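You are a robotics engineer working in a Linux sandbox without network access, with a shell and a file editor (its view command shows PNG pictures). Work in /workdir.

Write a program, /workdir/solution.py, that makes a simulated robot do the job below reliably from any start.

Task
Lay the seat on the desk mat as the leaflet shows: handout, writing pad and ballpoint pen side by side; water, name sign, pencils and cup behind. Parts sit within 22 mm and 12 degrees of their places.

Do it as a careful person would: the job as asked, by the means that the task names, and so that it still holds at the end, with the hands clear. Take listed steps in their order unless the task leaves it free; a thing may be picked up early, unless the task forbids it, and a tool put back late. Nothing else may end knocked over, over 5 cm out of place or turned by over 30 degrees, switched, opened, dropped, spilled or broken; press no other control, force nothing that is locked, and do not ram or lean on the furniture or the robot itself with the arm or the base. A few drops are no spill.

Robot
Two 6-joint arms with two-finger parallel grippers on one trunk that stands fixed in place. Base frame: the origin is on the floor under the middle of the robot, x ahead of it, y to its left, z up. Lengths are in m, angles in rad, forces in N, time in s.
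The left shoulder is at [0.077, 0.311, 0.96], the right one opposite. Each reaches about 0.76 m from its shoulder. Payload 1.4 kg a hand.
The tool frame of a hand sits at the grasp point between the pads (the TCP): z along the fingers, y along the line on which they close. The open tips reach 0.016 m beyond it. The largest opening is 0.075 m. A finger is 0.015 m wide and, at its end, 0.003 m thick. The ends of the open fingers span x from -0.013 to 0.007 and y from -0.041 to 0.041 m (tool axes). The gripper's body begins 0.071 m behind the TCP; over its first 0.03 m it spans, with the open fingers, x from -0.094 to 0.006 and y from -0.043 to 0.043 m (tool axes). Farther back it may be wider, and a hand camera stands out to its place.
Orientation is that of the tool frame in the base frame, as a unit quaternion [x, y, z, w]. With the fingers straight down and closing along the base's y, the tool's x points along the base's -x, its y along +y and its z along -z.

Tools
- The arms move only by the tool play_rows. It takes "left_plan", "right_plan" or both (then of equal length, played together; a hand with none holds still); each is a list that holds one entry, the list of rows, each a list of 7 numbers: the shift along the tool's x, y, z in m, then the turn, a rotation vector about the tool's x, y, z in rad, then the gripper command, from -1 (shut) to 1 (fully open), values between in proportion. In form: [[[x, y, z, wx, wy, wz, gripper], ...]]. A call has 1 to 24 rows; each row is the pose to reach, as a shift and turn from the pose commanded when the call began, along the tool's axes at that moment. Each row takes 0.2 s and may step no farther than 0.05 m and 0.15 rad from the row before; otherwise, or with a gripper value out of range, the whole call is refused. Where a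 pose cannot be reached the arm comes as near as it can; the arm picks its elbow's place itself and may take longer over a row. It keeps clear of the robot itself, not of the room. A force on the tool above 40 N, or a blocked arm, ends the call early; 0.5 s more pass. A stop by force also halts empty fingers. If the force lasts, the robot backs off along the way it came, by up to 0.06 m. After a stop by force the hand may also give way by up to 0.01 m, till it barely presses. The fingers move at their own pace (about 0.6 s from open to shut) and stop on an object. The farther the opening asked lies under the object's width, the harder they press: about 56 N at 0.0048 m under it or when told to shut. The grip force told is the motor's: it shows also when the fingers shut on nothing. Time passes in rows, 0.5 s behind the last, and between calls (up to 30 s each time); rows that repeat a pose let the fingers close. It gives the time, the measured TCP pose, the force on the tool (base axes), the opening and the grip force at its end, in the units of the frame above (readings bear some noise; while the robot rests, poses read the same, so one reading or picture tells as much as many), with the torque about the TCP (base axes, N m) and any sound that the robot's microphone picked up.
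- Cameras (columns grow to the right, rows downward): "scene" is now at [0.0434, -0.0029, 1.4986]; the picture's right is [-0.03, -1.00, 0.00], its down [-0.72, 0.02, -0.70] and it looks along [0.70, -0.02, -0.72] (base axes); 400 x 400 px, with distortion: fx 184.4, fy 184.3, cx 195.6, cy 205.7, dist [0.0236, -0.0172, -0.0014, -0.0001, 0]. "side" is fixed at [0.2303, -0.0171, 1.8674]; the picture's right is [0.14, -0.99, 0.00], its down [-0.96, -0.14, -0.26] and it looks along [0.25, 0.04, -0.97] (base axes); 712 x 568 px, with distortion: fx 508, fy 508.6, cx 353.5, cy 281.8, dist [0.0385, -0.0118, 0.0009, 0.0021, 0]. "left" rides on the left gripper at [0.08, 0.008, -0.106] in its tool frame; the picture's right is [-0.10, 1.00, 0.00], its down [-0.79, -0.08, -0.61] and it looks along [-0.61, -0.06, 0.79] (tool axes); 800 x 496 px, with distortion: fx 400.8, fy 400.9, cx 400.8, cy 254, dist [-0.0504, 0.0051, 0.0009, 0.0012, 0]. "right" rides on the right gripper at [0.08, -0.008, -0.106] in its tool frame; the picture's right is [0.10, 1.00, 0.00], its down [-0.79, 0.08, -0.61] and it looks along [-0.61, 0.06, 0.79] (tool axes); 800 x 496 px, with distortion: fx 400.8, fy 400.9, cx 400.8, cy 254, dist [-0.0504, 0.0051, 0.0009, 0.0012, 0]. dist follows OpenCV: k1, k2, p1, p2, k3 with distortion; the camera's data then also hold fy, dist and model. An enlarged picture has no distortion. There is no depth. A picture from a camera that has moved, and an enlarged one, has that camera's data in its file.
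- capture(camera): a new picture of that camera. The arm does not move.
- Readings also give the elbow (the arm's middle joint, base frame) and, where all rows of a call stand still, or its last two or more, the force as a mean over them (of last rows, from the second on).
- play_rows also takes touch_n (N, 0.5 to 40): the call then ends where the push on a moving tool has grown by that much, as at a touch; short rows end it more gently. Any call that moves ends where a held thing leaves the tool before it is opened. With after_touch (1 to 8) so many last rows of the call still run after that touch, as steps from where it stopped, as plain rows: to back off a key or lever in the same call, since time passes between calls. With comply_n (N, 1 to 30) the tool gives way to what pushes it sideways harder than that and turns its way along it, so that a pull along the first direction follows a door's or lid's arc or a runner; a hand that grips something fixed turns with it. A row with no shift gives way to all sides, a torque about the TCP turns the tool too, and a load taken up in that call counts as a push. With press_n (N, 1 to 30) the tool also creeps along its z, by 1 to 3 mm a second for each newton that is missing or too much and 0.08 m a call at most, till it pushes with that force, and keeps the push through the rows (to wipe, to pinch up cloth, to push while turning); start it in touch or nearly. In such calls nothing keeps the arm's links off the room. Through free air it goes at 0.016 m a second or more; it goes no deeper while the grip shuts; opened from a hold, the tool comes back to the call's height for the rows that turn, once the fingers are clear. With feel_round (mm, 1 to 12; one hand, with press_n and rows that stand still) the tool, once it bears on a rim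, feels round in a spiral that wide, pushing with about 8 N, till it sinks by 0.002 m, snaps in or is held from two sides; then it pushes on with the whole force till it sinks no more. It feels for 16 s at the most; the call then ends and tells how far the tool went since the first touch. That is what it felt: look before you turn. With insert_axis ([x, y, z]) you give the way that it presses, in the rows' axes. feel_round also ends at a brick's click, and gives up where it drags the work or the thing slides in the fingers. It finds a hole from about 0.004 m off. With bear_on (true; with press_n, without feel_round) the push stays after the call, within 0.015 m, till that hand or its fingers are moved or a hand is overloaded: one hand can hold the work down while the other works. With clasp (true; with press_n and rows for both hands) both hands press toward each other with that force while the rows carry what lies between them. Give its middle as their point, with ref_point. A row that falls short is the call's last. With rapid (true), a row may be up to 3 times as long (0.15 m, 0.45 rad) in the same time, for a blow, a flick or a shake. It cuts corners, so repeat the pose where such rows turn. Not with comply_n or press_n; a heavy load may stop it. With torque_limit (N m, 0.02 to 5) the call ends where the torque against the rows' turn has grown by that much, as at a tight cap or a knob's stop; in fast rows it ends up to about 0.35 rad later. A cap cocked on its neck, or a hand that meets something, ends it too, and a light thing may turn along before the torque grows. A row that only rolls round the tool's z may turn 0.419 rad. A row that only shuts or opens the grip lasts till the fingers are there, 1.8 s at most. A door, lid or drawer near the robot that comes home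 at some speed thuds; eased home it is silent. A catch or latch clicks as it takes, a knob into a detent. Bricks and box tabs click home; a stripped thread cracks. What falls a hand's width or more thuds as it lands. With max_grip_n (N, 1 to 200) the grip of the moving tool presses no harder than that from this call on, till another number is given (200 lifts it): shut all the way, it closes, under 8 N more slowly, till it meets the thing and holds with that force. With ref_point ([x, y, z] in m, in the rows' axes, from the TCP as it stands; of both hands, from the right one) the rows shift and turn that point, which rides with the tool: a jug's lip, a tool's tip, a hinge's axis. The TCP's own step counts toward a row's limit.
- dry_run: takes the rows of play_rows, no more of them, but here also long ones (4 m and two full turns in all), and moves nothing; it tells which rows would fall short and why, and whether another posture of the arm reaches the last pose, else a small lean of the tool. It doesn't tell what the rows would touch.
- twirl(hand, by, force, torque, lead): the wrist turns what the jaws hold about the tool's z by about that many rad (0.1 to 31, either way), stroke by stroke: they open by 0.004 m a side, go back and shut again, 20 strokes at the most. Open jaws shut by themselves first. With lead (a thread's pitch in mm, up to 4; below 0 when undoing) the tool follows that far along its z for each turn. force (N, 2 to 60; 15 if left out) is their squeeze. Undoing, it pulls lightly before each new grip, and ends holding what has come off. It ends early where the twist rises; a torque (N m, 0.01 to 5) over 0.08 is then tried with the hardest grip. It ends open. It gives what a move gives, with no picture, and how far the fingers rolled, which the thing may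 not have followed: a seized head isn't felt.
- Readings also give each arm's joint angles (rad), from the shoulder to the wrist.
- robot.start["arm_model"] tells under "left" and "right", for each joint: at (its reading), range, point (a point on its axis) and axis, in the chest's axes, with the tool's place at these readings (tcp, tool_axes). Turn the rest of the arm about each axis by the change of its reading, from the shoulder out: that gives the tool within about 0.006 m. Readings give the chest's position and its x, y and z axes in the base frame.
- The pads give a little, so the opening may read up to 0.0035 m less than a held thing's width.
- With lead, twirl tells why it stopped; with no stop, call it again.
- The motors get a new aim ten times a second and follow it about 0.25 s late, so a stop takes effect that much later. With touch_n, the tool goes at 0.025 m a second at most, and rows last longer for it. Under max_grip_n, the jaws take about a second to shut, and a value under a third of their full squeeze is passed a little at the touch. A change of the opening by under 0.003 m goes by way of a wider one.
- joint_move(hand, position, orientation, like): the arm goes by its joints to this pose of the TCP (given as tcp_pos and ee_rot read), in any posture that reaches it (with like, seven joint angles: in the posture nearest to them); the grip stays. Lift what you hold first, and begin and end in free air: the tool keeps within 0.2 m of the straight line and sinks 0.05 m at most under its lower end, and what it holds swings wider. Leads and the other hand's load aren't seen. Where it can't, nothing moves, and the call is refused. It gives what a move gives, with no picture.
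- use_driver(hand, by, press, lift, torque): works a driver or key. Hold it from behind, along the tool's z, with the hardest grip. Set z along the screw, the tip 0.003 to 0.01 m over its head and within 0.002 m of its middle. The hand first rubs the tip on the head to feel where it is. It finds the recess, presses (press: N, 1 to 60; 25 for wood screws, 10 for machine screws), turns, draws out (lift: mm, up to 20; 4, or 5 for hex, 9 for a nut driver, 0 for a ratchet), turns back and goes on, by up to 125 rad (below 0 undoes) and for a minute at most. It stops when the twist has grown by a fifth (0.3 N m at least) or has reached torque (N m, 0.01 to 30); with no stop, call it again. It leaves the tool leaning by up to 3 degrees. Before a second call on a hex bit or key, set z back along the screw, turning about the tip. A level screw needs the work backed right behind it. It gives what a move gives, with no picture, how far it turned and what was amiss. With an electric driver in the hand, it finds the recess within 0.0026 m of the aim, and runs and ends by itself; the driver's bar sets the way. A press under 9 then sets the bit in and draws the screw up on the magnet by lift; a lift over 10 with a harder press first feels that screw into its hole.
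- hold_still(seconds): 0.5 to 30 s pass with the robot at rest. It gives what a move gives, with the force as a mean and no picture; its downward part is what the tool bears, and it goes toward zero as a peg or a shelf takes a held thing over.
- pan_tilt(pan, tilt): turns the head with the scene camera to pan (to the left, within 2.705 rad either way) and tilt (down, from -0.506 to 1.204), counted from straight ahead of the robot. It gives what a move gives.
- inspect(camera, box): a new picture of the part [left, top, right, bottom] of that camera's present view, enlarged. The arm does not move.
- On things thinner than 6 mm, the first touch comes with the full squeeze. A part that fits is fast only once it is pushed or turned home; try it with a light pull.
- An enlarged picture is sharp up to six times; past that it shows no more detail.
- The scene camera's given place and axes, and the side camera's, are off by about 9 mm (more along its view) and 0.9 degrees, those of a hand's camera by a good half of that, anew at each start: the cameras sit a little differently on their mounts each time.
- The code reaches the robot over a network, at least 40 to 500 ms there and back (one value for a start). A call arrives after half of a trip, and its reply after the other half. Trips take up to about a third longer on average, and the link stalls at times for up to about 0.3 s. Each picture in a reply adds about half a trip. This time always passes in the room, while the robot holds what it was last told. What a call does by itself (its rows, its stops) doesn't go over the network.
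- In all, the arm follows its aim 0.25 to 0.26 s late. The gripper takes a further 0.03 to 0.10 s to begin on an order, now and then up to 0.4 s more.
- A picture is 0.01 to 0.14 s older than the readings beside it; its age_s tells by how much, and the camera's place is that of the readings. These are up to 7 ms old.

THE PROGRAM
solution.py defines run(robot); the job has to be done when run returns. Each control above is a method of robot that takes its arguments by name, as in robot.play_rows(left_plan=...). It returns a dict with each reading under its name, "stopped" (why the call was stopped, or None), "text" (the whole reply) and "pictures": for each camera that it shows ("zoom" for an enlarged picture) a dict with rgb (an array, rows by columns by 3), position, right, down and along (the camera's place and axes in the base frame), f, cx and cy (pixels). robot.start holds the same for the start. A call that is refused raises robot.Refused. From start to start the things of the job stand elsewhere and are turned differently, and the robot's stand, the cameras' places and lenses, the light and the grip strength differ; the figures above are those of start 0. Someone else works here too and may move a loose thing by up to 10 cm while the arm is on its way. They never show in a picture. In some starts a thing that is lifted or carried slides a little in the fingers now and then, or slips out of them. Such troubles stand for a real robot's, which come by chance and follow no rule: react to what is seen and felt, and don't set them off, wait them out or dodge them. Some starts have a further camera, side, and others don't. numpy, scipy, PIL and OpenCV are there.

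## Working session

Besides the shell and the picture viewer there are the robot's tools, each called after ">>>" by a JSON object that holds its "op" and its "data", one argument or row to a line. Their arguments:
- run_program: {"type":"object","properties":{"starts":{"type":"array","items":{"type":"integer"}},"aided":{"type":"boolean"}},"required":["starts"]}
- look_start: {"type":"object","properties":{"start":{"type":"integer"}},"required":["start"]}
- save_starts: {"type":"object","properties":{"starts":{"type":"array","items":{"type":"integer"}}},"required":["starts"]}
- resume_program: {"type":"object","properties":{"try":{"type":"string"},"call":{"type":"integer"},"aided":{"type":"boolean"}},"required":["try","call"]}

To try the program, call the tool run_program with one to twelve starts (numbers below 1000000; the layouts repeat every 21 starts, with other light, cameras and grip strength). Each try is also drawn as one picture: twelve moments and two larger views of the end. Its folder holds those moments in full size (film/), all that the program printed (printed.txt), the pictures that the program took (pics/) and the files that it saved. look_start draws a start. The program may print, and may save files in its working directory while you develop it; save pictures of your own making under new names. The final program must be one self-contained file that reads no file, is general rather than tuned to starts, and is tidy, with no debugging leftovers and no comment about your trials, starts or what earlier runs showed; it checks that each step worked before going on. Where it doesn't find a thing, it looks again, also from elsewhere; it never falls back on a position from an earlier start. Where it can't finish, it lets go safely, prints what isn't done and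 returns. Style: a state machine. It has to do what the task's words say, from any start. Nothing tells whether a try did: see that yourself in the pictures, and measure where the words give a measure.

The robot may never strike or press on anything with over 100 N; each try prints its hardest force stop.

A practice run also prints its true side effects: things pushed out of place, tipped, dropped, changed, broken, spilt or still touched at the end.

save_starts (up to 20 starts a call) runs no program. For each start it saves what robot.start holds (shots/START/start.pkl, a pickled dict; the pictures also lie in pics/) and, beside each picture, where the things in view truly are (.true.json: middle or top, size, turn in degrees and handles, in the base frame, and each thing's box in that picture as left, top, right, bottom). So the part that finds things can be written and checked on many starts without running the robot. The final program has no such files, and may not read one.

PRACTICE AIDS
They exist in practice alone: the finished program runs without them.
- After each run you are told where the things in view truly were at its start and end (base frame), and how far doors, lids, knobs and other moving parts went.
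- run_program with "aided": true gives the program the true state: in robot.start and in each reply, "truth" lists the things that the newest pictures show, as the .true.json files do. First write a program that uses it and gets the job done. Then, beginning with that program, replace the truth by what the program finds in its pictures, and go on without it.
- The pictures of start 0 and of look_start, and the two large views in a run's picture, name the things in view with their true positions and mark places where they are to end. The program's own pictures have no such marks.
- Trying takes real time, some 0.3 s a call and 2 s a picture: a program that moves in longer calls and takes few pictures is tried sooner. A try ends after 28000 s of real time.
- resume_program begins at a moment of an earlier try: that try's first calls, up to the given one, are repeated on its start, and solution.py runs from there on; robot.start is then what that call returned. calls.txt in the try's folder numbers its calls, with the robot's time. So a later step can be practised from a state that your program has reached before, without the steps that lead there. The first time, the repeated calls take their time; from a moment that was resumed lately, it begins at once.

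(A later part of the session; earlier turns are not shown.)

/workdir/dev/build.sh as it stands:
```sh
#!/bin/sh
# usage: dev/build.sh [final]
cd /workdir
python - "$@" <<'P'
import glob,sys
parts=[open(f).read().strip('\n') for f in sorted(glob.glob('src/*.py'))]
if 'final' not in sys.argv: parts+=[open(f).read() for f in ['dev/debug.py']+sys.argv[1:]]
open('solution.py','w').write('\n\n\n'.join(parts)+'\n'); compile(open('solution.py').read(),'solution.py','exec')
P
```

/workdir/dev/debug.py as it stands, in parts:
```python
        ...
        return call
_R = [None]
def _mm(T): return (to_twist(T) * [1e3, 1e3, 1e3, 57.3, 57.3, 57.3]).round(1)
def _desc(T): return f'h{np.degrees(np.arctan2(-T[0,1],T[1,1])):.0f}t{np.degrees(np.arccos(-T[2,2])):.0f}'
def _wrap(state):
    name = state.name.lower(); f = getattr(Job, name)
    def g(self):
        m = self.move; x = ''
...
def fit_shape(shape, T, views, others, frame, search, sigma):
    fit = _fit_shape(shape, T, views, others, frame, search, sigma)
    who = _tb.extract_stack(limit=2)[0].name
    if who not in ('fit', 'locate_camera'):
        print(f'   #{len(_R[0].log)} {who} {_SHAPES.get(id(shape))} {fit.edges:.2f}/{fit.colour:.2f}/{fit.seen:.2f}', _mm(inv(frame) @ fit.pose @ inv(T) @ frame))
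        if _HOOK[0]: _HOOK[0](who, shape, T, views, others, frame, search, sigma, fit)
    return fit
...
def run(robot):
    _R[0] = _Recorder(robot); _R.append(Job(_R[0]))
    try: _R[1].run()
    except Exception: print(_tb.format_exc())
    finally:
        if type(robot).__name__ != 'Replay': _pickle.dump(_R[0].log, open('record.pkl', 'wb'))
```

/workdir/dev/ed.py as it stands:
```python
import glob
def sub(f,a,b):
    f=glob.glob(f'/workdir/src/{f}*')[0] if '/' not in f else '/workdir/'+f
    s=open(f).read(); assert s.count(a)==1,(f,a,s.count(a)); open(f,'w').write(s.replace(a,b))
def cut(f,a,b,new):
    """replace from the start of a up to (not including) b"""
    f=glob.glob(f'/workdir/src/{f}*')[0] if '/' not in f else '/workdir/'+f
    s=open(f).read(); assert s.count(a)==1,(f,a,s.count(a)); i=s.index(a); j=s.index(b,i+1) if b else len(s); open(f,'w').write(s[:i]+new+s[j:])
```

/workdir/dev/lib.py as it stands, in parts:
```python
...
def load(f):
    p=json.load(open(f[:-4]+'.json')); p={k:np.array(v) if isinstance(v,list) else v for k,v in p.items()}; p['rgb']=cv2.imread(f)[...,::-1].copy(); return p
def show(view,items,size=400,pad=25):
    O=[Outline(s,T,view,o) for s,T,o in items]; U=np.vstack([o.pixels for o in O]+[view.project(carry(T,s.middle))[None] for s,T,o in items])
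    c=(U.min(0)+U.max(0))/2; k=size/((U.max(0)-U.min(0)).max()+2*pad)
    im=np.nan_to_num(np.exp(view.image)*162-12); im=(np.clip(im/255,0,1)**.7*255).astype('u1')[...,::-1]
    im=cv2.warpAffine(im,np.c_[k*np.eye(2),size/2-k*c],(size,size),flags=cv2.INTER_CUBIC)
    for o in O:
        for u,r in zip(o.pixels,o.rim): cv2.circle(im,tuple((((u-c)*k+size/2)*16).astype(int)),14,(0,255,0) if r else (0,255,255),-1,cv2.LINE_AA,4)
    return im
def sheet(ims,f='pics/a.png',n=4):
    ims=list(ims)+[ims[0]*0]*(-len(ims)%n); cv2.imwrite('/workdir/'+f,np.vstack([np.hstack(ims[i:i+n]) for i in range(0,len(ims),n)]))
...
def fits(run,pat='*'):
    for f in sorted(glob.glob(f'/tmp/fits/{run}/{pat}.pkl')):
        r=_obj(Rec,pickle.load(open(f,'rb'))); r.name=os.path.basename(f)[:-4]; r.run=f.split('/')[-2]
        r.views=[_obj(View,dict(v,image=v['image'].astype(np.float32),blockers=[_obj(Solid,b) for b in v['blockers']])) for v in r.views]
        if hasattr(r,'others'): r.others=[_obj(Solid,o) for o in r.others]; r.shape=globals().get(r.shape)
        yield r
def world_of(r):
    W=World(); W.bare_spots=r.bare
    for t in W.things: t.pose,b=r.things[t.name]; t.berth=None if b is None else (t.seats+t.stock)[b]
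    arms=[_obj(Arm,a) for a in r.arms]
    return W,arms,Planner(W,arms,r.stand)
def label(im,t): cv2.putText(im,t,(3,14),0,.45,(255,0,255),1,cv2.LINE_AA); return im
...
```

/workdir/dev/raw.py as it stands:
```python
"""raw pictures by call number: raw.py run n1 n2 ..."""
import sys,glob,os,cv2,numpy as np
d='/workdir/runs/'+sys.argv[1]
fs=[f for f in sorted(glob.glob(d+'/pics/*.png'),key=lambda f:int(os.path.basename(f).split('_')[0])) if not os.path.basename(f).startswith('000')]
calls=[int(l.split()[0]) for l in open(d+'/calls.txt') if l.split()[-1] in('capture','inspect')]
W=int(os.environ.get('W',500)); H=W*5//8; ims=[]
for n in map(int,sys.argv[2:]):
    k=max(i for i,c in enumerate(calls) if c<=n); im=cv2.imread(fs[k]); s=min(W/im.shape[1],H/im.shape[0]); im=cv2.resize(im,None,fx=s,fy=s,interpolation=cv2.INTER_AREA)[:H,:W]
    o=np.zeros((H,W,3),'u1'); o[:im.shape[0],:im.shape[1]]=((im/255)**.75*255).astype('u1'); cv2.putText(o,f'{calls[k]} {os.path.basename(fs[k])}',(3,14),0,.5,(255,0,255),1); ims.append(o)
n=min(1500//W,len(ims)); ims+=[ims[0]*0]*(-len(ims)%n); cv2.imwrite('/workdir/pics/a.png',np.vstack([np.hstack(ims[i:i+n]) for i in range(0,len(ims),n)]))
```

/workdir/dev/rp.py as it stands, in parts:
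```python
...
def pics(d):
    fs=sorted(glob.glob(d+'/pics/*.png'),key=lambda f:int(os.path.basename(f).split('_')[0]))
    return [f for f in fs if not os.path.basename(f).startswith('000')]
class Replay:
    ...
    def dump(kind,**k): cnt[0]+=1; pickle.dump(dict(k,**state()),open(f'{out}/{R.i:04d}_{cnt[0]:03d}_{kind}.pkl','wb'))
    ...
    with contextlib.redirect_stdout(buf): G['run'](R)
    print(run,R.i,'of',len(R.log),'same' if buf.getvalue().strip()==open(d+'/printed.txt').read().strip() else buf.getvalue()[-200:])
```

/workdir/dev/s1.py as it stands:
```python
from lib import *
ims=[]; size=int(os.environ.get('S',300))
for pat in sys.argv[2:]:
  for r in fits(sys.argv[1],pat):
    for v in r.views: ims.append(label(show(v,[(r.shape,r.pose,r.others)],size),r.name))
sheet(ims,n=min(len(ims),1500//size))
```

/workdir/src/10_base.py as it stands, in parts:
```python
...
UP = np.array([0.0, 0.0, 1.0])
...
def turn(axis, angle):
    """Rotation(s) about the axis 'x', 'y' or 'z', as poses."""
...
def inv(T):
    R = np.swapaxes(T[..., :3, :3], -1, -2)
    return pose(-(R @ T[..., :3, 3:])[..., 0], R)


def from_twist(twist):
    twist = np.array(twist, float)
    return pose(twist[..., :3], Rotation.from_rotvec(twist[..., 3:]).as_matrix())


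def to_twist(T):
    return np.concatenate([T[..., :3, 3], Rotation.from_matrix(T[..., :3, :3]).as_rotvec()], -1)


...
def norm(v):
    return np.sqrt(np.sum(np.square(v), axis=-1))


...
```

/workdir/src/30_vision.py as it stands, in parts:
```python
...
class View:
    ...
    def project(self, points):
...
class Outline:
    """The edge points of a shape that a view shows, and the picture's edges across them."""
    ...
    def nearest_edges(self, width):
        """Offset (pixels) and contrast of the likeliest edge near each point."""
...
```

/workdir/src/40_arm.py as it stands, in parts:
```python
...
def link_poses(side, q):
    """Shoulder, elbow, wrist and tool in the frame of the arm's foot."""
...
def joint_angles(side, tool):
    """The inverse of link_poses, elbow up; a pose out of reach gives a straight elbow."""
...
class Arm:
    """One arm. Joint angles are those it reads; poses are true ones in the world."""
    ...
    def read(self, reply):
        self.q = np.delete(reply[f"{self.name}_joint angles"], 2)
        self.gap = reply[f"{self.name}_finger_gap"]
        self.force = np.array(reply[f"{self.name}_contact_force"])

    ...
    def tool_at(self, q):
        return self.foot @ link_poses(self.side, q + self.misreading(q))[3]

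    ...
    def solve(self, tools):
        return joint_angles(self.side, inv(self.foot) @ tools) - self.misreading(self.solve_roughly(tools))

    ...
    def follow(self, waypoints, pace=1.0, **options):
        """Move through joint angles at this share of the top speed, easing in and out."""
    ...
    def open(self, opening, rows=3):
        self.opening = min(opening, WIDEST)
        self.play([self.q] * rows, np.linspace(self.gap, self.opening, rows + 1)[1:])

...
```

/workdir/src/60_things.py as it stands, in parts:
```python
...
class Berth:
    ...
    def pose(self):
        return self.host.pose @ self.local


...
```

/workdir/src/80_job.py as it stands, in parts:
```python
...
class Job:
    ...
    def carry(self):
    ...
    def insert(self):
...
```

```bash
cd /workdir
python - <<'E'
import sys; sys.path.insert(0,'dev')
from ed import *
sub('dev/debug.py','_R = [None]\n','''_R = [None]
_LOG = []
import builtins as _b
def print(*a):
    _LOG.append(' '.join(map(str, a)))
''')
sub('dev/debug.py',"_pickle.dump(_R[0].log, open('record.pkl', 'wb'))","""
            _pickle.dump(_R[0].log, open('record.pkl', 'wb')); open('log.txt', 'w').write('\\n'.join(_LOG) + '\\n')
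            _b.print(sum(' recover' in l for l in _LOG), 'setbacks;', _LOG[-1][-200:])
        else: _b.print('\\n'.join(_LOG))""")
sub('dev/rp.py',"open(d+'/printed.txt')","open(d+('/log.txt' if os.path.exists(d+'/log.txt') else '/printed.txt'))")
E
export OMP_NUM_THREADS=1 OPENBLAS_NUM_THREADS=1; time (python dev/rp.py 009_start21 009_start22 009_start23 009_start40 & python dev/rp.py 009_start28 009_start29 009_start33 009_start37; wait); du -sh /tmp/fits; grep -n -A6 -m2 push runs/009_start21/printed.txt | head -12; echo; grep -v -e 'sight BLOCK' -e 'insert P' -e set_down -e 'carry $' runs/009_start23/printed.txt | sed -n 36,90p | cut -c1-110
```

```text
009_start28 678 of 678 same
009_start29 978 of 978 same
009_start33 679 of 679 same
009_start37 734 of 734 same
009_start21 739 of 739 same
009_start22 696 of 696 same
009_start23 931 of 931 same
009_start40 272 of 272 same
3.5G	/tmp/fits
100:#381 t539 push 
101:PUSH: no hand can push the sign foot
102-#381 t539 recover 
103-#393 t548 push 
104-PUSH: no hand can push the sign foot
105-#393 t548 recover 
106-#405 t557 push 
107-PUSH: no hand can push the sign foot

   gap 10.4
   #279 carry PEN 0.93/0.78/0.64 [ 1.4 -0.2 -2.9  0.   1.7 -0.2]
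#294 t467 pick sign foot left h15t50>h-69t50 PLACE [ 92. 285.   5.]>[111.  55.   3.]
   #297 sight FOOT 0.90/0.73/1.00 [ 2.8  0.8  1.8  0.1  0.  -0.1]
   gap 35.9
   #306 carry FOOT 0.80/0.82/0.96 [-1.3 -0.3 -0.3 -0.1  1.9 -0. ]
#322 t512 pick name plate right h-6t50>h90t50 AIR [ -64. -351.    8.]>[-197.   -9.  150.]
   #325 sight PLATE 0.87/0.37/0.83 [-1.6  3.3  0.1  0.   0.2 -0.2]
   gap 2.3
   #336 carry PLATE 0.91/0.87/0.75 [ 3.6 -0.  -3.4  0.3 -0.4 -0.3]
#336 t543 hand_over 
#336 t543 pick name plate left h-90t60>h-68t60 PLACE [-196.  -16.  148.]>[113.  55.  11.]
   #340 sight PLATE 0.89/0.88/0.50 [ 0.9 -0.9  0.1 -0.2 -0.2 -0.2]
   gap 2.4
   #353 carry PLATE 0.92/0.89/0.80 [-0.4  0.1 -0.6 -0.2 -0.2  0.2]
#353 t577 insert 
   #357 sight FOOT 0.94/0.83/0.29 [-1.1  0.4 -0.2 -0.  -0.1  0. ]
   #357 sight FOOT 0.97/0.82/0.82 [-0.2 -0.4  0.3  0.1 -0.1  0. ]
   miss [-1.  -0.4  1.6  0.1  0.1 -0.3]
   #361 sight FOOT 0.90/0.56/0.28 [-1.7  0.5 -0.  -0.2 -0.1 -0. ]
   #361 sight FOOT 0.96/0.79/0.79 [-0.2 -0.4  0.3  0.1 -0.1  0. ]
   miss [ 0.9 -0.2 -0.9 -0.  -0.3  0.2]
#375 t599 choose unseen:sign foot unseen:name plate
No way to lay the sign foot.
#375 t599 choose unseen:sign foot unseen:name plate
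No way to lay the name plate.
#375 t599 choose unseen:sign foot unseen:name plate
#375 t599 pick bottle right h-15t92>h30t90 PLACE [ 150. -242.    0.]>[120. 177.   3.]
   #378 sight BOTTLE 0.77/0.91/0.37 [-1.1  3.5  2.5  0.4 -0.1  0.2]
   gap 29.4
CARRY: the right arm was stopped: stopped in row 8 (right hand): the held thing left the tool; the commanded p
#384 t628 recover 
#398 t637 choose unseen:sign foot unseen:name plate
#398 t637 pick bottle right h-15t89>h30t90 PLACE [ 155. -225.    2.]>[120. 177.   3.]
   #401 sight BOTTLE 0.74/0.82/0.35 [-0.4  2.6  1.8  0.3  0.   0.1]
   gap 29.5
   #410 carry BOTTLE 0.85/0.60/0.60 [ 0.9 -0.3 -0.5  0.1  1.9 -0.2]
#426 t689 choose unseen:sign foot unseen:name plate
#426 t689 pick pencil block right h17t50>h-0t45 PLACE [-169. -140.    2.]>[120. -70.   3.]
   gap 55.5
   #439 carry BLOCK 0.72/0.94/0.82 [ 1.3  0.1 -4.2 -0.  -3.5  0. ]
#454 t737 choose unseen:sign foot
#454 t737 pick first pencil right h-51t54>h15t55 PLACE [-162. -401.    8.]>[121. -82.   7.]
   #457 sight PENCIL 0.57/0.84/0.77 [-3.1  5.2  0.1  0.   0.  -0.1]
   gap 6.2
   #465 carry PENCIL 0.96/0.77/0.55 [ 0.9  0.3  5.4 -0.1 -8.7  0.1]
#465 t768 insert 
   miss [ 0.6 -1.7 -0.7 -0.7  0.4 -0. ]
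   miss [ 3.3 -0.6 -1.8 -1.2 -0.8  0.1]
   miss [ 2.1 -0.1  0.4  0.  -0.5  0.1]
   miss [-0.5  1.7 -0.1  0.6  0.6 -0. ]
   miss [-2.   1.8 -1.   0.3  0.4 -0. ]
   miss [ 1.1 -1.7 -0.4 -0.4 -0.7  0. ]
   miss [-1.   0.  -0.7  0.4  0.  -0. ]
#547 t883 choose unseen:sign foot unseen:name plate
real	6m52.339s
user	13m6.252s
sys	0m13.839s
```

```bash
cd /workdir && cat > dev/s1.py <<'E'
from lib import *
ims=[]; size=int(os.environ.get('S',300))
for a in sys.argv[1:]:
  run,pat=a.split('/')
  for r in fits('*'+run,pat+'*'):
    for v in r.views: ims.append(label(show(v,[(r.shape,r.pose,r.others)],size),r.run[9:]+' '+r.name))
sheet(ims,n=min(len(ims),1500//size))
E
S=375 python dev/s1.py 009_start29/0901 009_start28/0600 009_start37/0632 009_start21/0733 009_start40/0191 009_start33/0564 009_start33/0552 009_start37/0601; grep -h -c "left the tool" runs/009*/printed.txt | xargs; grep -h "no longer" runs/009*/printed.txt | sort | uniq -c
```

```text
0 0 2 0 1 0 0 0
      2 INSERT: the cup holder is no longer where it was
      1 INSERT: the pencil block is no longer where it was
      4 INSERT: the sign foot is no longer where it was
      1 PICK: the cup holder is no longer where it was
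     12 PICK: the cup is no longer where it was
      2 PICK: the first pencil is no longer where it was
```

View /workdir/pics/a.png

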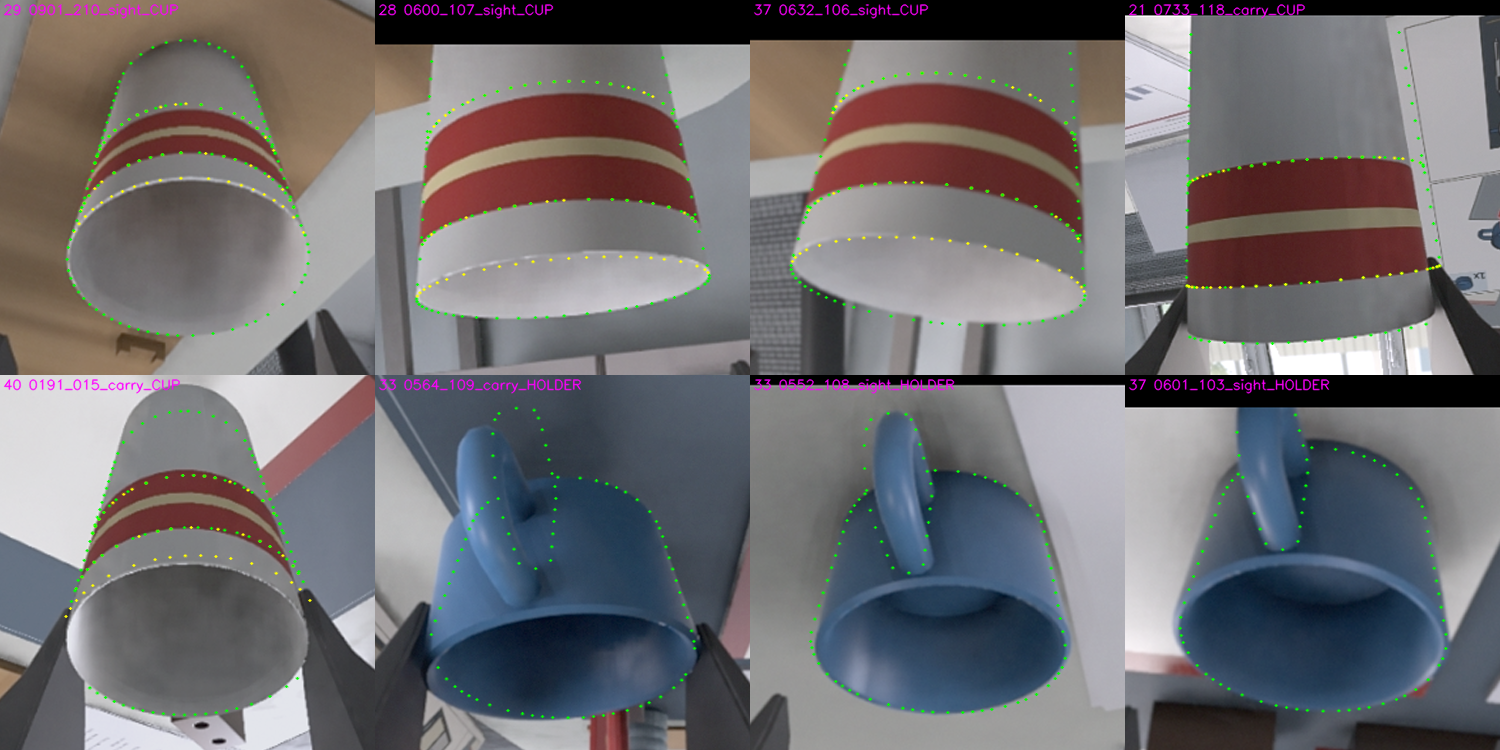

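```bash
cd /workdir && cat > dev/r1.py <<'E'
from lib import *
L=pickle.load(open('runs/009_start37/record.pkl','rb'))
for i in list(range(637,644)):
    n,k,r=L[i]; print(i,n,r['time'],r['right_finger_gap'],r['right_grasp_force'],k.get('max_grip_n'))
print({str({k:v for k,v in t.items() if k not in('box','name')}) for n,k,r in L[640:] for t in r.get('truth',[]) if t['name']=='guest cup'})
L=pickle.load(open('runs/009_start23/record.pkl','rb')); print(L[383][2]['text'][:700]); print([ (i,r['right_finger_gap'],r['right_tcp_pos']) for i,(n,k,r) in enumerate(L) if 379<i<385]); print(L[383][2].keys())
def meas(r,h): return pose(r[h+'_tcp_pos'],Rotation.from_quat(r[h+'_ee_rot']).as_matrix())
for run,a,b in(('23',465,535),('22',500,572)):
  L=pickle.load(open(f'runs/009_start{run}/record.pkl','rb')); last=None
  for i,(n,k,r) in enumerate(L):
    if isinstance(r,str) or 'right_tcp_pos' not in r: continue
    if a<=i<b and 'right_plan' in k:
        tgt=last@from_twist(k['right_plan'][0][-1][:6]); nx=L[i+1][2]
        print(i,len(k['right_plan'][0]),'want',(tgt-last)[:3,3]*1e3,'err',(meas(r,'right')-tgt)[:3,3]*1e3,'later',(meas(nx,'right')-tgt)[:3,3]*1e3,(to_twist(inv(tgt)@meas(nx,'right'))[3:]*1e3).round(),r['right_contact_force'])
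    last=meas(r,'right')
E
python dev/r1.py
```

```text
637 play_rows 763.2 0.0749 0.1 None
638 play_rows 764.0 0.0749 0.0 None
639 play_rows 765.5 0.0607 7.2 7.0
640 play_rows 767.0 0.0553 8.1 7.0
641 play_rows 767.9 0.0553 7.4 7.0
642 play_rows 769.3 0.075 0.1 None
643 play_rows 770.9 0.075 0.1 None
{"{'centre': [0.354, 0.303, 0.793], 'size': [0.069, 0.067, 0.076], 'yaw': -146.0, 'tilt': 0, 'foot_top_z': [0.755, 0.831]}", "{'centre': [0.355, 0.302, 0.793], 'size': [0.069, 0.067, 0.076], 'yaw': -146.0, 'tilt': 0, 'foot_top_z': [0.755, 0.831]}", "{'centre': [0.355, 0.302, 0.793], 'size': [0.069, 0.067, 0.076], 'yaw': -146.0, 'tilt': 0, 'foot_top_z': [0.755, 0.832]}", "{'centre': [0.354, 0.303, 0.793], 'size': [0.069, 0.067, 0.076], 'yaw': -146.0, 'tilt': 0, 'foot_top_z': [0.755, 0.832]}", "{'centre': [0.356, 0.303, 0.793], 'size': [0.069, 0.067, 0.076], 'yaw': -146.0, 'tilt': 0, 'foot_top_z': [0.755, 0.832]}", "{'centre': [0.354, 0.304, 0.793], 'size': [0.069, 0.067, 0.076], 'yaw': -146.0, 'tilt': 0, 'foot_top_z': [0.755, 0.832]}", "{'centre': [0.355, 0.303, 0.793], 'size': [0.069, 0.067, 0.076], 'yaw': -146.0, 'tilt': 0, 'foot_top_z': [0.755, 0.831]}"}
time: 627.9
left_tcp_pos: [0.1453, 0.5583, 1.0242]
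left_ee_rot: [-0.576, 0.804, 0.086, 0.118]
left_contact_force: [0.2, -0.1, 0.3]
left_ft_torque: [0.03, 0.0, -0.01]
left_finger_gap: 0.0117
left_grasp_force: 0.0
left_joint angles: [-1.251, -0.091, 0.0, 1.726, 1.213, 1.569, -0.009]
left_elbow: [0.0564, 0.2979, 1.2212]
right_tcp_pos: [0.7246, -0.1752, 1.042]
right_ee_rot: [0.113, 0.619, -0.036, 0.776]
right_contact_force: [1.1, 0.1, 0.8]
right_ft_torque: [-0.01, 0.04, 0.04]
right_finger_gap: 0.0004
right_grasp_force: 0.1
right_joint angles: [0.307, 0.848, 0.0, 1.381, -0.897, 2.094, 0.012]
right_elbow: [0.2682, -0.2373, 1.1347]
right joints allow a turn about the tool's z of: [1.92, -1.92]
ches
[(380, 0.0294, [0.7041, -0.2564, 0.8707]), (381, 0.0294, [0.7042, -0.2564, 0.8707]), (382, 0.0293, [0.7025, -0.2591, 0.8907]), (383, 0.0004, [0.7246, -0.1752, 1.042]), (384, 0.0004, [0.7246, -0.1755, 1.042])]
dict_keys(['stopped', 'text', 'time', 'left_tcp_pos', 'left_ee_rot', 'left_contact_force', 'left_ft_torque', 'left_finger_gap', 'left_grasp_force', 'left_joint angles', 'left_elbow', 'right_tcp_pos', 'right_ee_rot', 'right_contact_force', 'right_ft_torque', 'right_finger_gap', 'right_grasp_force', 'right_joint angles', 'right_elbow', "right joints allow a turn about the tool's z of", 'chest position', 'chest axes', 'head pan, tilt', 'stopped in row 8 (right hand)', 'truth', 'pictures'])
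465 4 want [  0.78   2.1  -10.47] err [-0.38  0.    0.17] later [-0.38  0.1   0.07] [ 2.  2. -4.] [-1.0, 0.3, 1.3]
475 3 want [-1.18 -0.64 -6.24] err [ 1.28  0.24 -0.36] later [ 1.28  0.24 -0.36] [ 2. -3. -1.] [-0.5, -0.3, 1.7]
484 4 want [-0.14 -2.38  2.09] err [ 0.14  0.68 -0.09] later [0.34 0.78 0.41] [-8. -6. -1.] [-8.2, -3.1, 0.5]
493 3 want [-0.81 -1.11 -0.33] err [-0.49  0.71 -0.07] later [-0.39  0.71 -0.07] [-3.  3.  2.] [-2.9, -0.7, -0.5]
502 3 want [ 0.53 -0.66 -0.01] err [-1.23 -0.54 -2.79] later [-1.23 -0.64 -2.79] [5. 8. 3.] [5.9, 2.7, 0.1]
511 3 want [1.92 0.48 0.91] err [ 0.58 -0.58  1.89] later [ 0.58 -0.48  2.09] [ 2. -2.  1.] [-2.3, -1.3, -0.5]
520 3 want [-1.12  0.48  0.5 ] err [-0.48 -0.68 -1.5 ] later [-0.38 -0.68 -1.4 ] [-5. -4.  1.] [-2.8, 0.2, -0.9]
529 12 want [  0.35   0.23 -32.84] err [-0.65  1.27  2.54] later [-0.75  1.27  2.44] [-1.  3. -1.] [0.4, 0.5, 1.5]
532 3 want [0. 0. 0.] err [ 0.5 -0.1 -1.8] later [-25.9  -7.7  38.8] [0. 0. 0.] [-4.6, -0.7, 0.2]
533 5 want [-27.37  -7.5   41.08] err [ 0.97 -0.1  -0.48] later [ 0.87  0.   -0.68] [-3.  2. -1.] [6.4, 1.3, -0.2]
500 18 want [273.63 348.99  -3.18] err [0.17 0.71 1.88] later [0.17 0.81 1.78] [-4. -1. -4.] [-1.4, -1.2, 0.1]
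503 4 want [-0.28 -0.11 -9.55] err [ 0.08 -0.49 -0.45] later [-0.02 -0.09 -0.35] [-4.  1.  1.] [-4.3, -0.9, 0.5]
513 4 want [ -1.12   4.03 -12.4 ] err [-0.78  0.07 -1.2 ] later [-0.78  0.07 -1.  ] [ 7. -0.  4.] [-4.0, -1.3, 0.2]
522 3 want [0.28 1.73 0.48] err [0.92 0.77 2.02] later [1.02 0.87 2.22] [ 0. -4. -8.] [-5.8, -1.1, -0.8]
531 3 want [-1.41 -1.79 -1.48] err [-1.99 -0.61 -3.32] later [-1.99 -0.61 -3.32] [-2.  9.  8.] [5.7, 1.0, 0.0]
540 3 want [ 3.93 -1.32 -1.15] err [1.17 0.72 2.65] later [1.17 0.72 2.55] [ 2. -8. -1.] [-0.6, 0.9, 0.0]
549 3 want [ 1.5  -0.42 -1.45] err [-0.6  -0.48  1.05] later [-0.6  -0.48  0.95] [ 1. -0.  1.] [-2.3, -1.0, 0.5]
558 3 want [-2.71  0.56  0.87] err [ 1.11 -0.36 -1.87] later [ 0.91 -0.26 -1.77] [ 2.  2. -3.] [3.8, 0.7, -0.7]
567 12 want [  0.33   0.34 -33.9 ] err [-0.23  0.76  4.5 ] later [0.07 0.36 4.5 ] [-1. -3.  4.] [-0.6, -1.6, 4.1]
570 3 want [0. 0. 0.] err [0.2 0.2 0.8] later [ -6.  -28.6  34.4] [-4. 10. -2.] [-0.1, 0.6, 0.9]
571 5 want [ -5.87 -29.34  40.15] err [-0.33  0.54 -6.55] later [-0.33  0.54 -6.55] [-4.  9. -1.] [5.0, 1.5, -0.3]
```

```bash
cd /workdir && cat > dev/r2.py <<'E'
from lib import *
def meas(r,h): return pose(r[h+'_tcp_pos'],Rotation.from_quat(r[h+'_ee_rot']).as_matrix())
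D=[]
for f in glob.glob(sys.argv[1]+'/record.pkl'):
  L=pickle.load(open(f,'rb'))
  for h,s in(('left',1),('right',-1)):
    q=None; prev=np.zeros(6)
    for i,(n,k,r) in enumerate(L):
      if isinstance(r,str) or h+'_tcp_pos' not in r: continue
      q1=np.delete(r[h+'_joint angles'],2)
      if h+'_plan' in k:
        Q=joint_angles(s,link_poses(s,q)[3]@from_twist(np.array(k[h+'_plan'][0])[:,:6])); Q=np.vstack([q,Q]); d=Q[-1]-Q[max(0,len(Q)-5)]
        if np.abs(d).max()>1e-4:
            D.append((Q[-1]-Q[0],d,prev,q1-Q[-1])); prev=d
      q=q1
D=np.array(D); small=np.abs(D[:,0]).max(1)<.3
for j in range(6):
    W,d,p,e=D[small][:,:,j].T*1e3; s=np.sign(d); out=f'j{j}'
    for name,m0 in(('same',s==np.sign(p)),('rev',s!=np.sign(p))):
        out+=' | '+name
        for lo,hi in((0,3),(3,8),(8,20),(20,400)):
            m=m0&(abs(d)>lo)&(abs(d)<=hi)&(abs(p)>8)
            if m.sum()>2: x=(e*s)[m]; out+=f' [{lo}] {np.median(x):.1f}±{1.48*np.median(abs(x-np.median(x))):.1f}({m.sum()})'
    print(out)
E
python dev/r2.py 'runs/009*'
```

```text
j0 | same [0] 0.9±2.0(88) [3] 0.9±2.2(48) [8] 0.2±2.1(48) [20] 0.2±3.5(94) | rev [0] -0.2±1.7(90) [3] -0.2±2.2(45) [8] -0.2±3.2(49) [20] -1.3±2.4(47)
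j1 | same [0] 0.2±3.0(38) [3] 0.5±3.7(68) [8] -1.7±4.3(91) [20] 0.0±4.7(334) | rev [0] -0.8±2.6(41) [3] -3.1±3.5(40) [8] -1.4±4.9(40) [20] -3.7±4.5(130)
j2 | same [0] 0.3±4.1(34) [3] 1.1±6.0(63) [8] -0.2±6.2(96) [20] -0.3±8.0(252) | rev [0] -1.8±3.8(34) [3] -1.5±6.0(69) [8] -0.4±7.1(89) [20] -3.0±8.1(183)
j3 | same [0] 3.0±4.8(34) [3] 2.0±7.1(43) [8] -0.5±7.1(92) [20] -0.5±6.8(349) | rev [0] -0.9±2.9(36) [3] -3.9±4.9(39) [8] -2.7±6.1(39) [20] -5.3±8.0(239)
j4 | same [0] -0.1±2.8(88) [3] 0.6±5.1(88) [8] -0.2±3.8(73) [20] -1.8±4.5(74) | rev [0] -1.1±2.0(43) [3] -3.1±2.2(44) [8] -4.6±4.0(46) [20] -4.6±5.0(28)
j5 | same [0] 0.6±2.9(89) [3] 0.2±3.0(78) [8] -0.5±3.2(63) [20] -0.9±5.5(113) | rev [0] -1.3±1.9(58) [3] -2.9±3.5(53) [8] -2.0±3.0(48) [20] -3.4±7.1(39)
```

```bash
cd /workdir && cat > dev/x1.py <<'E'
def run(robot):
    arm=Arm(robot,'right'); rng=np.random.default_rng(1); out={}
    T0=pose((0.62,-0.08,1.0))@turn('z',0.35)@turn('y',np.pi-0.95); q0=arm.solve(T0)
    arm.follow([q0]); r=robot.joint_move(hand='right',position=T0[:3,3].tolist(),orientation=Rotation.from_matrix(T0[:3,:3]).as_quat().tolist()); cmd=[q0]
    def go(path,**k):
        T=link_poses(-1,np.vstack([cmd[0],path]))[3]
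        arm.read(robot.play_rows(right_plan=[np.insert(to_twist(inv(T[0])@T[1:]),6,1,axis=1).tolist()],**k)); cmd[0]=path[-1]
        return np.r_[arm.q-cmd[0],(arm.tool-arm.tool_at(cmd[0]))[:3,3],arm.force*1e-3]
    def target(): return arm.solve(T0@from_twist(rng.normal(0,[.002]*3+[.005]*3)))
    lin=lambda a,b,n: np.linspace(a,b,n+1)[1:]
    d=np.array([.006,-.012,-.015,-.02,.012,.012])
    modes={'3':lambda q:lin(cmd[0],q,3),'12':lambda q:lin(cmd[0],q,12),'3+8':lambda q:np.vstack([lin(cmd[0],q,3),[q]*8]),
      'dir':lambda q:np.vstack([lin(cmd[0],q+d,3),lin(q+d,q,10)]),
      'direase':lambda q:np.vstack([lin(cmd[0],q+d,3),q+d*lin(1,0,10)[:,None]**2]),
      'dither':lambda q:q+.6*d*(lin(1,0,14)*(-1)**np.arange(14))[:,None],
      'zero':lambda q:cmd[0][None]}
    for m,f in modes.items():
        out[m]=[]
        for i in range(14): q=target(); c=cmd[0]; out[m].append(np.r_[go(f(q)),cmd[0]-c])
    out['creep']=[np.r_[go((cmd[0]+s*.001)[None]),np.full(6,s*.001)] for s in [1]*14+[-1]*20]
    _pickle.dump(out,open('x1.pkl','wb'))
E
dev/build.sh dev/x1.py
```

```text
(no output)
```

>>> {"op": "run_program", "data": {
  "starts": [23],
  "aided": true
}}

```text
start 23: the program ran to its end; ended at 315 s after 134 calls; force stops 0; side effects: none; picture: runs/010_start23/film.png
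truly, at the start (base frame, m): handout booklet middle [0.501, -0.286, 0.832], turned 90.0 degrees; blank writing pad middle [0.496, -0.331, 0.832], turned 93.0 degrees; ballpoint pen middle [0.636, 0.334, 0.77], turned 96.0 degrees; sign foot middle [0.52, 0.037, 0.764], turned 95.0 degrees; name plate middle [0.492, -0.376, 0.798], turned -6.0 degrees; sealed water bottle middle [0.703, -0.262, 0.818], turned -118.0 degrees; pencil block middle [0.384, -0.164, 0.769], turned 107.0 degrees; pencil middle [0.394, -0.425, 0.831], turned -96.0 degrees; pencil middle [0.429, -0.429, 0.831], turned -96.0 degrees; cup holder middle [0.618, 0.014, 0.771], turned 114.0 degrees; guest cup middle [0.416, 0.293, 0.793], turned 130.0 degrees; serving board middle [0.561, 0.285, 0.758], turned -84.0 degrees; paper sorter middle [0.493, -0.366, 0.771], turned -96.0 degrees
truly, at the end (base frame, m): handout booklet middle [0.501, -0.286, 0.832], turned 90.0 degrees; blank writing pad middle [0.496, -0.331, 0.832], turned 93.0 degrees; ballpoint pen middle [0.636, 0.334, 0.77], turned 96.0 degrees; sign foot middle [0.52, 0.037, 0.764], turned 95.0 degrees; name plate middle [0.492, -0.376, 0.798], turned -6.0 degrees; sealed water bottle middle [0.703, -0.262, 0.818], turned -118.0 degrees; pencil block middle [0.384, -0.164, 0.769], turned 107.0 degrees; pencil middle [0.394, -0.425, 0.831], turned -96.0 degrees; pencil middle [0.429, -0.429, 0.831], turned -96.0 degrees; cup holder middle [0.618, 0.014, 0.771], turned 114.0 degrees; guest cup middle [0.416, 0.293, 0.793], turned 130.0 degrees; desk mat middle [0.555, -0.025, 0.751], turned -90.0 degrees; seat leaflet middle [0.87, 0.044, 0.883], turned -87.0 degrees; serving board middle [0.561, 0.285, 0.758], turned -84.0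 degrees; paper sorter middle [0.493, -0.366, 0.771], turned -96.0 degrees; chart handout middle [0.785, -0.386, 0.75], its own corners [[0.631, -0.289, 0.75], [0.642, -0.499, 0.75], [0.939, -0.483, 0.75], [0.928, -0.273, 0.75]], 100% lying open
```

```bash
cd /workdir && python - <<'E'
import pickle,numpy as np,glob
np.set_printoptions(suppress=True,linewidth=200,precision=1)
o=pickle.load(open(glob.glob('runs/010*/x1.pkl')[0],'rb'))
for m,x in o.items():
    x=np.array(x)*1e3; print(m,'mean',x.mean(0)[:9],'sd',x.std(0)[:9])
for m in('zero','creep','12'):
    x=np.array(o[m])*1e3
    for j in (1,2,3): print(m,j,' '.join(f'{v:.0f}' for v in x[:,j]), '| d '+' '.join(f'{v:.0f}' for v in x[:,12+j]) if m=='12' else '')
E
```

```text
3 mean [-0.4  0.9 -0.2 -0.4  0.6 -0.5  0.3 -0.3 -0.4] sd [1.2 3.  5.7 5.6 3.7 2.1 0.6 0.5 0.9]
12 mean [ 0.3 -0.5  1.9 -1.1  0.6  0.9 -0.2  0.  -0.3] sd [1.5 2.6 6.3 5.6 3.  3.6 0.5 0.5 1.6]
3+8 mean [ 0.4  1.   0.7 -2.   0.8  0.3  0.2  0.2 -0.6] sd [1.4 3.2 5.3 4.7 4.8 3.  0.7 0.5 1.2]
dir mean [ 0.3 -1.6  3.9 -4.7  1.4  2.1  0.1  0.   0.1] sd [1.1 1.6 4.5 3.3 2.3 2.3 0.4 0.7 0.8]
direase mean [ 0.5 -1.2  4.1 -5.5  1.1  2.6  0.1  0.3 -0.1] sd [1.6 2.1 4.5 4.  2.8 1.4 0.4 0.6 1.1]
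dither mean [ 0.2  0.8 -0.3 -1.8  1.3  1.5  0.4  0.1  0. ] sd [0.8 2.  4.  3.4 1.9 1.5 0.5 0.4 0.7]
zero mean [ 0.6 -0.3  3.  -5.8 -0.7 -0.3  0.3  0.6 -0.1] sd [1.  0.  0.  0.  0.  0.  0.2 0.6 0. ]
creep mean [ 0.3  2.  -0.4 -2.1  0.1  1.2  0.4  0.4 -0.7] sd [1.3 3.2 7.8 6.4 3.4 2.2 0.4 0.5 1.1]
zero 1 -0 -0 -0 -0 -0 -0 -0 -0 -0 -0 -0 -0 -0 -0 
zero 2 3 3 3 3 3 3 3 3 3 3 3 3 3 3 
zero 3 -6 -6 -6 -6 -6 -6 -6 -6 -6 -6 -6 -6 -6 -6 
creep 1 -1 -4 -1 -2 -0 -1 -4 -3 3 4 3 4 -1 -2 1 2 6 6 7 8 2 4 5 6 -0 5 6 3 4 5 3 4 5 2 
creep 2 11 8 4 10 2 11 14 11 -6 -2 -1 -2 6 5 1 -0 -10 -7 -11 -15 1 -3 -9 -17 7 -11 -7 1 -6 -2 4 -2 -4 7 
creep 3 -11 -12 -8 -10 -4 -11 -13 -13 2 -1 -3 -3 -7 -8 -4 -1 4 3 4 10 -1 2 6 12 -8 4 5 -3 2 1 -5 -2 2 -7 
12 1 0 0 0 -2 0 1 1 2 -0 0 -4 4 -5 -5 | d -7 7 -12 20 -23 6 -7 16 0 -8 5 -11 9 24
12 2 5 -5 5 -1 7 -7 -4 -8 5 5 3 -2 14 9 | d 5 -11 12 -19 38 -18 1 -27 8 11 -2 19 -37 -26
12 3 -0 5 -2 -1 -3 3 -0 8 -3 -3 -0 4 -17 -5 | d 13 7 -9 -2 -12 8 24 -4 -8 -1 -1 -11 35 8
```

```bash
cd /workdir
python - <<'E'
import pickle
L=pickle.load(open('runs/009_start23/record.pkl','rb')); print(L[383][2]['stopped'])
for i in (357,361,362,363): r=L[i][2]; print(i,L[i][0],r['left_tcp_pos'],r['left_contact_force'],r['left_finger_gap'])
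for name in('name plate','pencil block','sign foot'):
  last=None
  for i,(n,k,r) in enumerate(L[:600]):
    for t in r.get('truth',[]):
        if t['name']==name and i>350 and (last is None or max(abs(a-b) for a,b in zip(last,t['centre']))>.0015): last=t['centre']; print(i,name,t['centre'],t['yaw'],t['tilt'])
E
S=300 python dev/s1.py 009_start23/0361 009_start23/0430 009_start23/0439 '009_start23/0529*insert'
```

```text
stopped in row 8 (right hand): the held thing left the tool; the commanded pose is now the measured one
357 play_rows [0.6576, 0.0534, 0.8473] [3.8, -0.8, -1.6] 0.0024
361 play_rows [0.662, 0.0509, 0.8423] [-8.1, 2.1, 4.4] 0.0024
362 play_rows [0.6618, 0.0512, 0.8418] [4.7, -0.4, -0.1] 0.0117
363 play_rows [0.6481, 0.0819, 0.8705] [6.5, -1.6, -1.5] 0.0117
351 name plate [0.669, 0.029, 0.835] 112.0 1
353 name plate [0.668, 0.029, 0.829] 112.0 0
357 name plate [0.667, 0.031, 0.817] 112.0 1
360 name plate [0.668, 0.031, 0.819] 112.0 0
361 name plate [0.672, 0.028, 0.815] 112.0 1
363 name plate [0.667, 0.026, 0.815] 110.0 6
364 name plate [0.627, 0.011, 0.77] 115.0 104
441 name plate [0.619, 0.017, 0.769] 117.0 103
351 pencil block [0.384, -0.164, 0.769] 107.0 6
435 pencil block [0.381, -0.165, 0.798] 107.0 6
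436 pencil block [0.672, -0.095, 0.803] 89.0 0
439 pencil block [0.673, -0.092, 0.776] 90.0 3
440 pencil block [0.676, -0.093, 0.771] 90.0 3
351 sign foot [0.667, 0.03, 0.764] 112.0 0
```

View /workdir/pics/a.png

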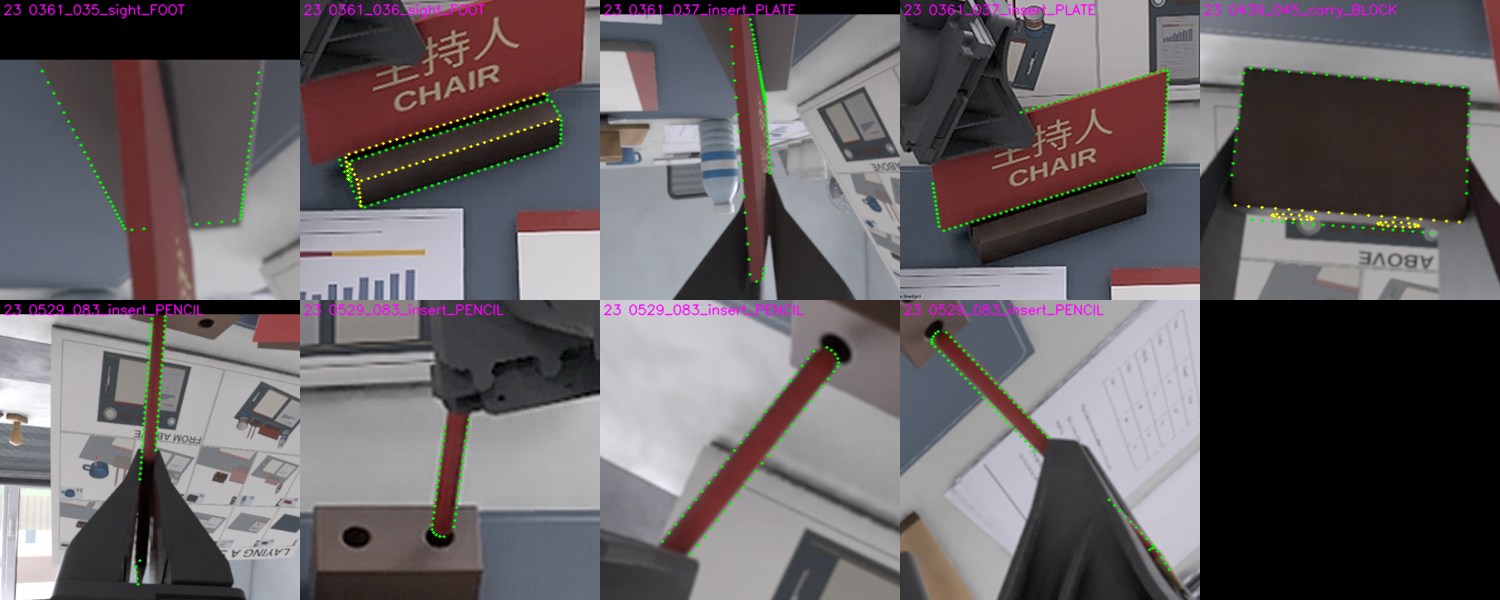

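```bash
cd /workdir && grep -B4 -A3 "left the tool" runs/009_start29/printed.txt | cut -c1-120; grep -B4 -A3 "left the tool" runs/009_start23/printed.txt | tail -8| cut -c1-120; cat > dev/m1.py <<'E'
from lib import *
def study(name,pat):
    sh=globals()[name]; R={}; E=[]
    for r in fits('009*',pat):
        v=r.views[0]
        if v.focal[0]>1000: continue
        T=r.pose
        for k in range(2): f=fit_shape(sh,T,[v],r.others,pose(carry(T,sh.middle)),np.zeros(6),[.005]*3+[.03]*3); T=f.pose
        E.append(f.edges)
        if f.edges<.6: continue
        o=Outline(sh,T,v,r.others); off,c=o.nearest_edges(.0015); idx=[np.argmin(norm(sh.edge-p)) for p in o.local]
        for p,t,d,cc,rim in zip(o.local,sh.tangent[idx],off/o.scale,c,o.rim):
            if cc>.05:
                hz=abs(t[2])<.1; 
                if hz and not rim or (hz and name!='HOLDER'): d*=np.sign((v.project(carry(T,p+1e-4*UP))-v.project(carry(T,p)))@o.normal[np.argmin(norm(o.local-p))])
                R.setdefault(('handle' if p[0]>.036 else '')+(f'ring{p[2]*1e3:05.1f}' if hz else f'side{p[2]*1e3//15*15:03.0f}'),[]).append(d*1e3)
    print(name,np.round(np.percentile(E,[0,10,50,90]),2),len(E),' '.join(f'{k}:{np.median(x):.1f}' for k,x in sorted(R.items()) if len(x)>15))
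if __name__=='__main__':
  for n in sys.argv[1:]: study(n,'*sight_'+n)
E
python dev/m1.py CUP HOLDER BOTTLE PEN PENCIL; S=300 python dev/s1.py '009_start21/*_BOTTLE' '009_start28/*_BOTTLE' '009_start22/*_PEN' '009_start22/*sight_HOLDER' '009_start22/0622'
```

```text
#227 t303 pick sign foot left h-105t5>h90t5 PLACE [109. 120.   3.]>[120.  55.   3.]
   #231 sight FOOT 0.97/0.94/1.00 [ 0.2  0.4  0.4 -0.  -0.3 -0.2]
   gap 36.0
#240 t328 carry 
CARRY: the left arm was stopped: stopped in row 12 (left hand): the held thing left the tool; the commanded pose is now 
#241 t331 recover 
#256 t337 choose unseen:handout unseen:cup holder unseen:pencil block
#256 t337 pick sign foot left h-82t20>h-90t20 PLACE [96. 53.  3.]>[120.  55.   3.]
#375 t599 pick bottle right h-15t92>h30t90 PLACE [ 150. -242.    0.]>[120. 177.   3.]
   #378 sight BOTTLE 0.77/0.91/0.37 [-1.1  3.5  2.5  0.4 -0.1  0.2]
   gap 29.4
#383 t626 carry 
CARRY: the right arm was stopped: stopped in row 8 (right hand): the held thing left the tool; the commanded pose is now
#384 t628 recover 
#398 t637 choose unseen:sign foot unseen:name plate
#398 t637 pick bottle right h-15t89>h30t90 PLACE [ 155. -225.    2.]>[120. 177.   3.]
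CUP [0.27 0.57 0.78 0.82] 25 ring000.0:0.1 ring040.0:0.5 ring064.0:-0.0 ring075.5:-0.1 side000:-0.1 side015:0.0 side030:-0.0 side045:0.1 side060:0.3
HOLDER [0.   0.66 0.89 0.95] 20 handlering008.0:-0.0 handlering033.0:0.0 handleside000:-0.0 handleside015:-0.3 handleside030:0.0 ring000.0:0.0 ring008.0:0.2 ring033.0:0.2 ring035.5:0.0 ring037.5:-0.0 side000:0.1 side015:0.0 side030:-0.0
BOTTLE [0.72 0.79 0.83 0.87] 11 ring046.0:0.0 ring059.0:-0.1 ring070.0:0.1 ring082.0:-0.0 ring092.0:-0.8 ring107.0:-1.0 ring117.0:0.7 ring120.0:0.1 ring133.5:-0.0 side030:-0.3 side045:-0.1 side060:-0.1 side075:0.1 side090:-0.3 side105:-1.0 side120:-0.0
PEN [0.86 0.89 0.96 0.97] 9 ring007.0:0.2 ring090.0:-0.2 ring123.0:-0.0 side000:-0.1 side015:-0.0 side030:0.0 side045:0.0 side060:0.1 side075:0.2 side090:0.0 side105:-0.1 side120:-0.0 side135:-0.1
PENCIL [0.   0.1  0.94 0.99] 21 ring130.0:0.0 side000:-0.1 side015:-0.1 side030:-0.1 side045:-0.0 side060:-0.0 side075:-0.0 side090:-0.0 side105:-0.1 side120:-0.1 side135:0.1
```

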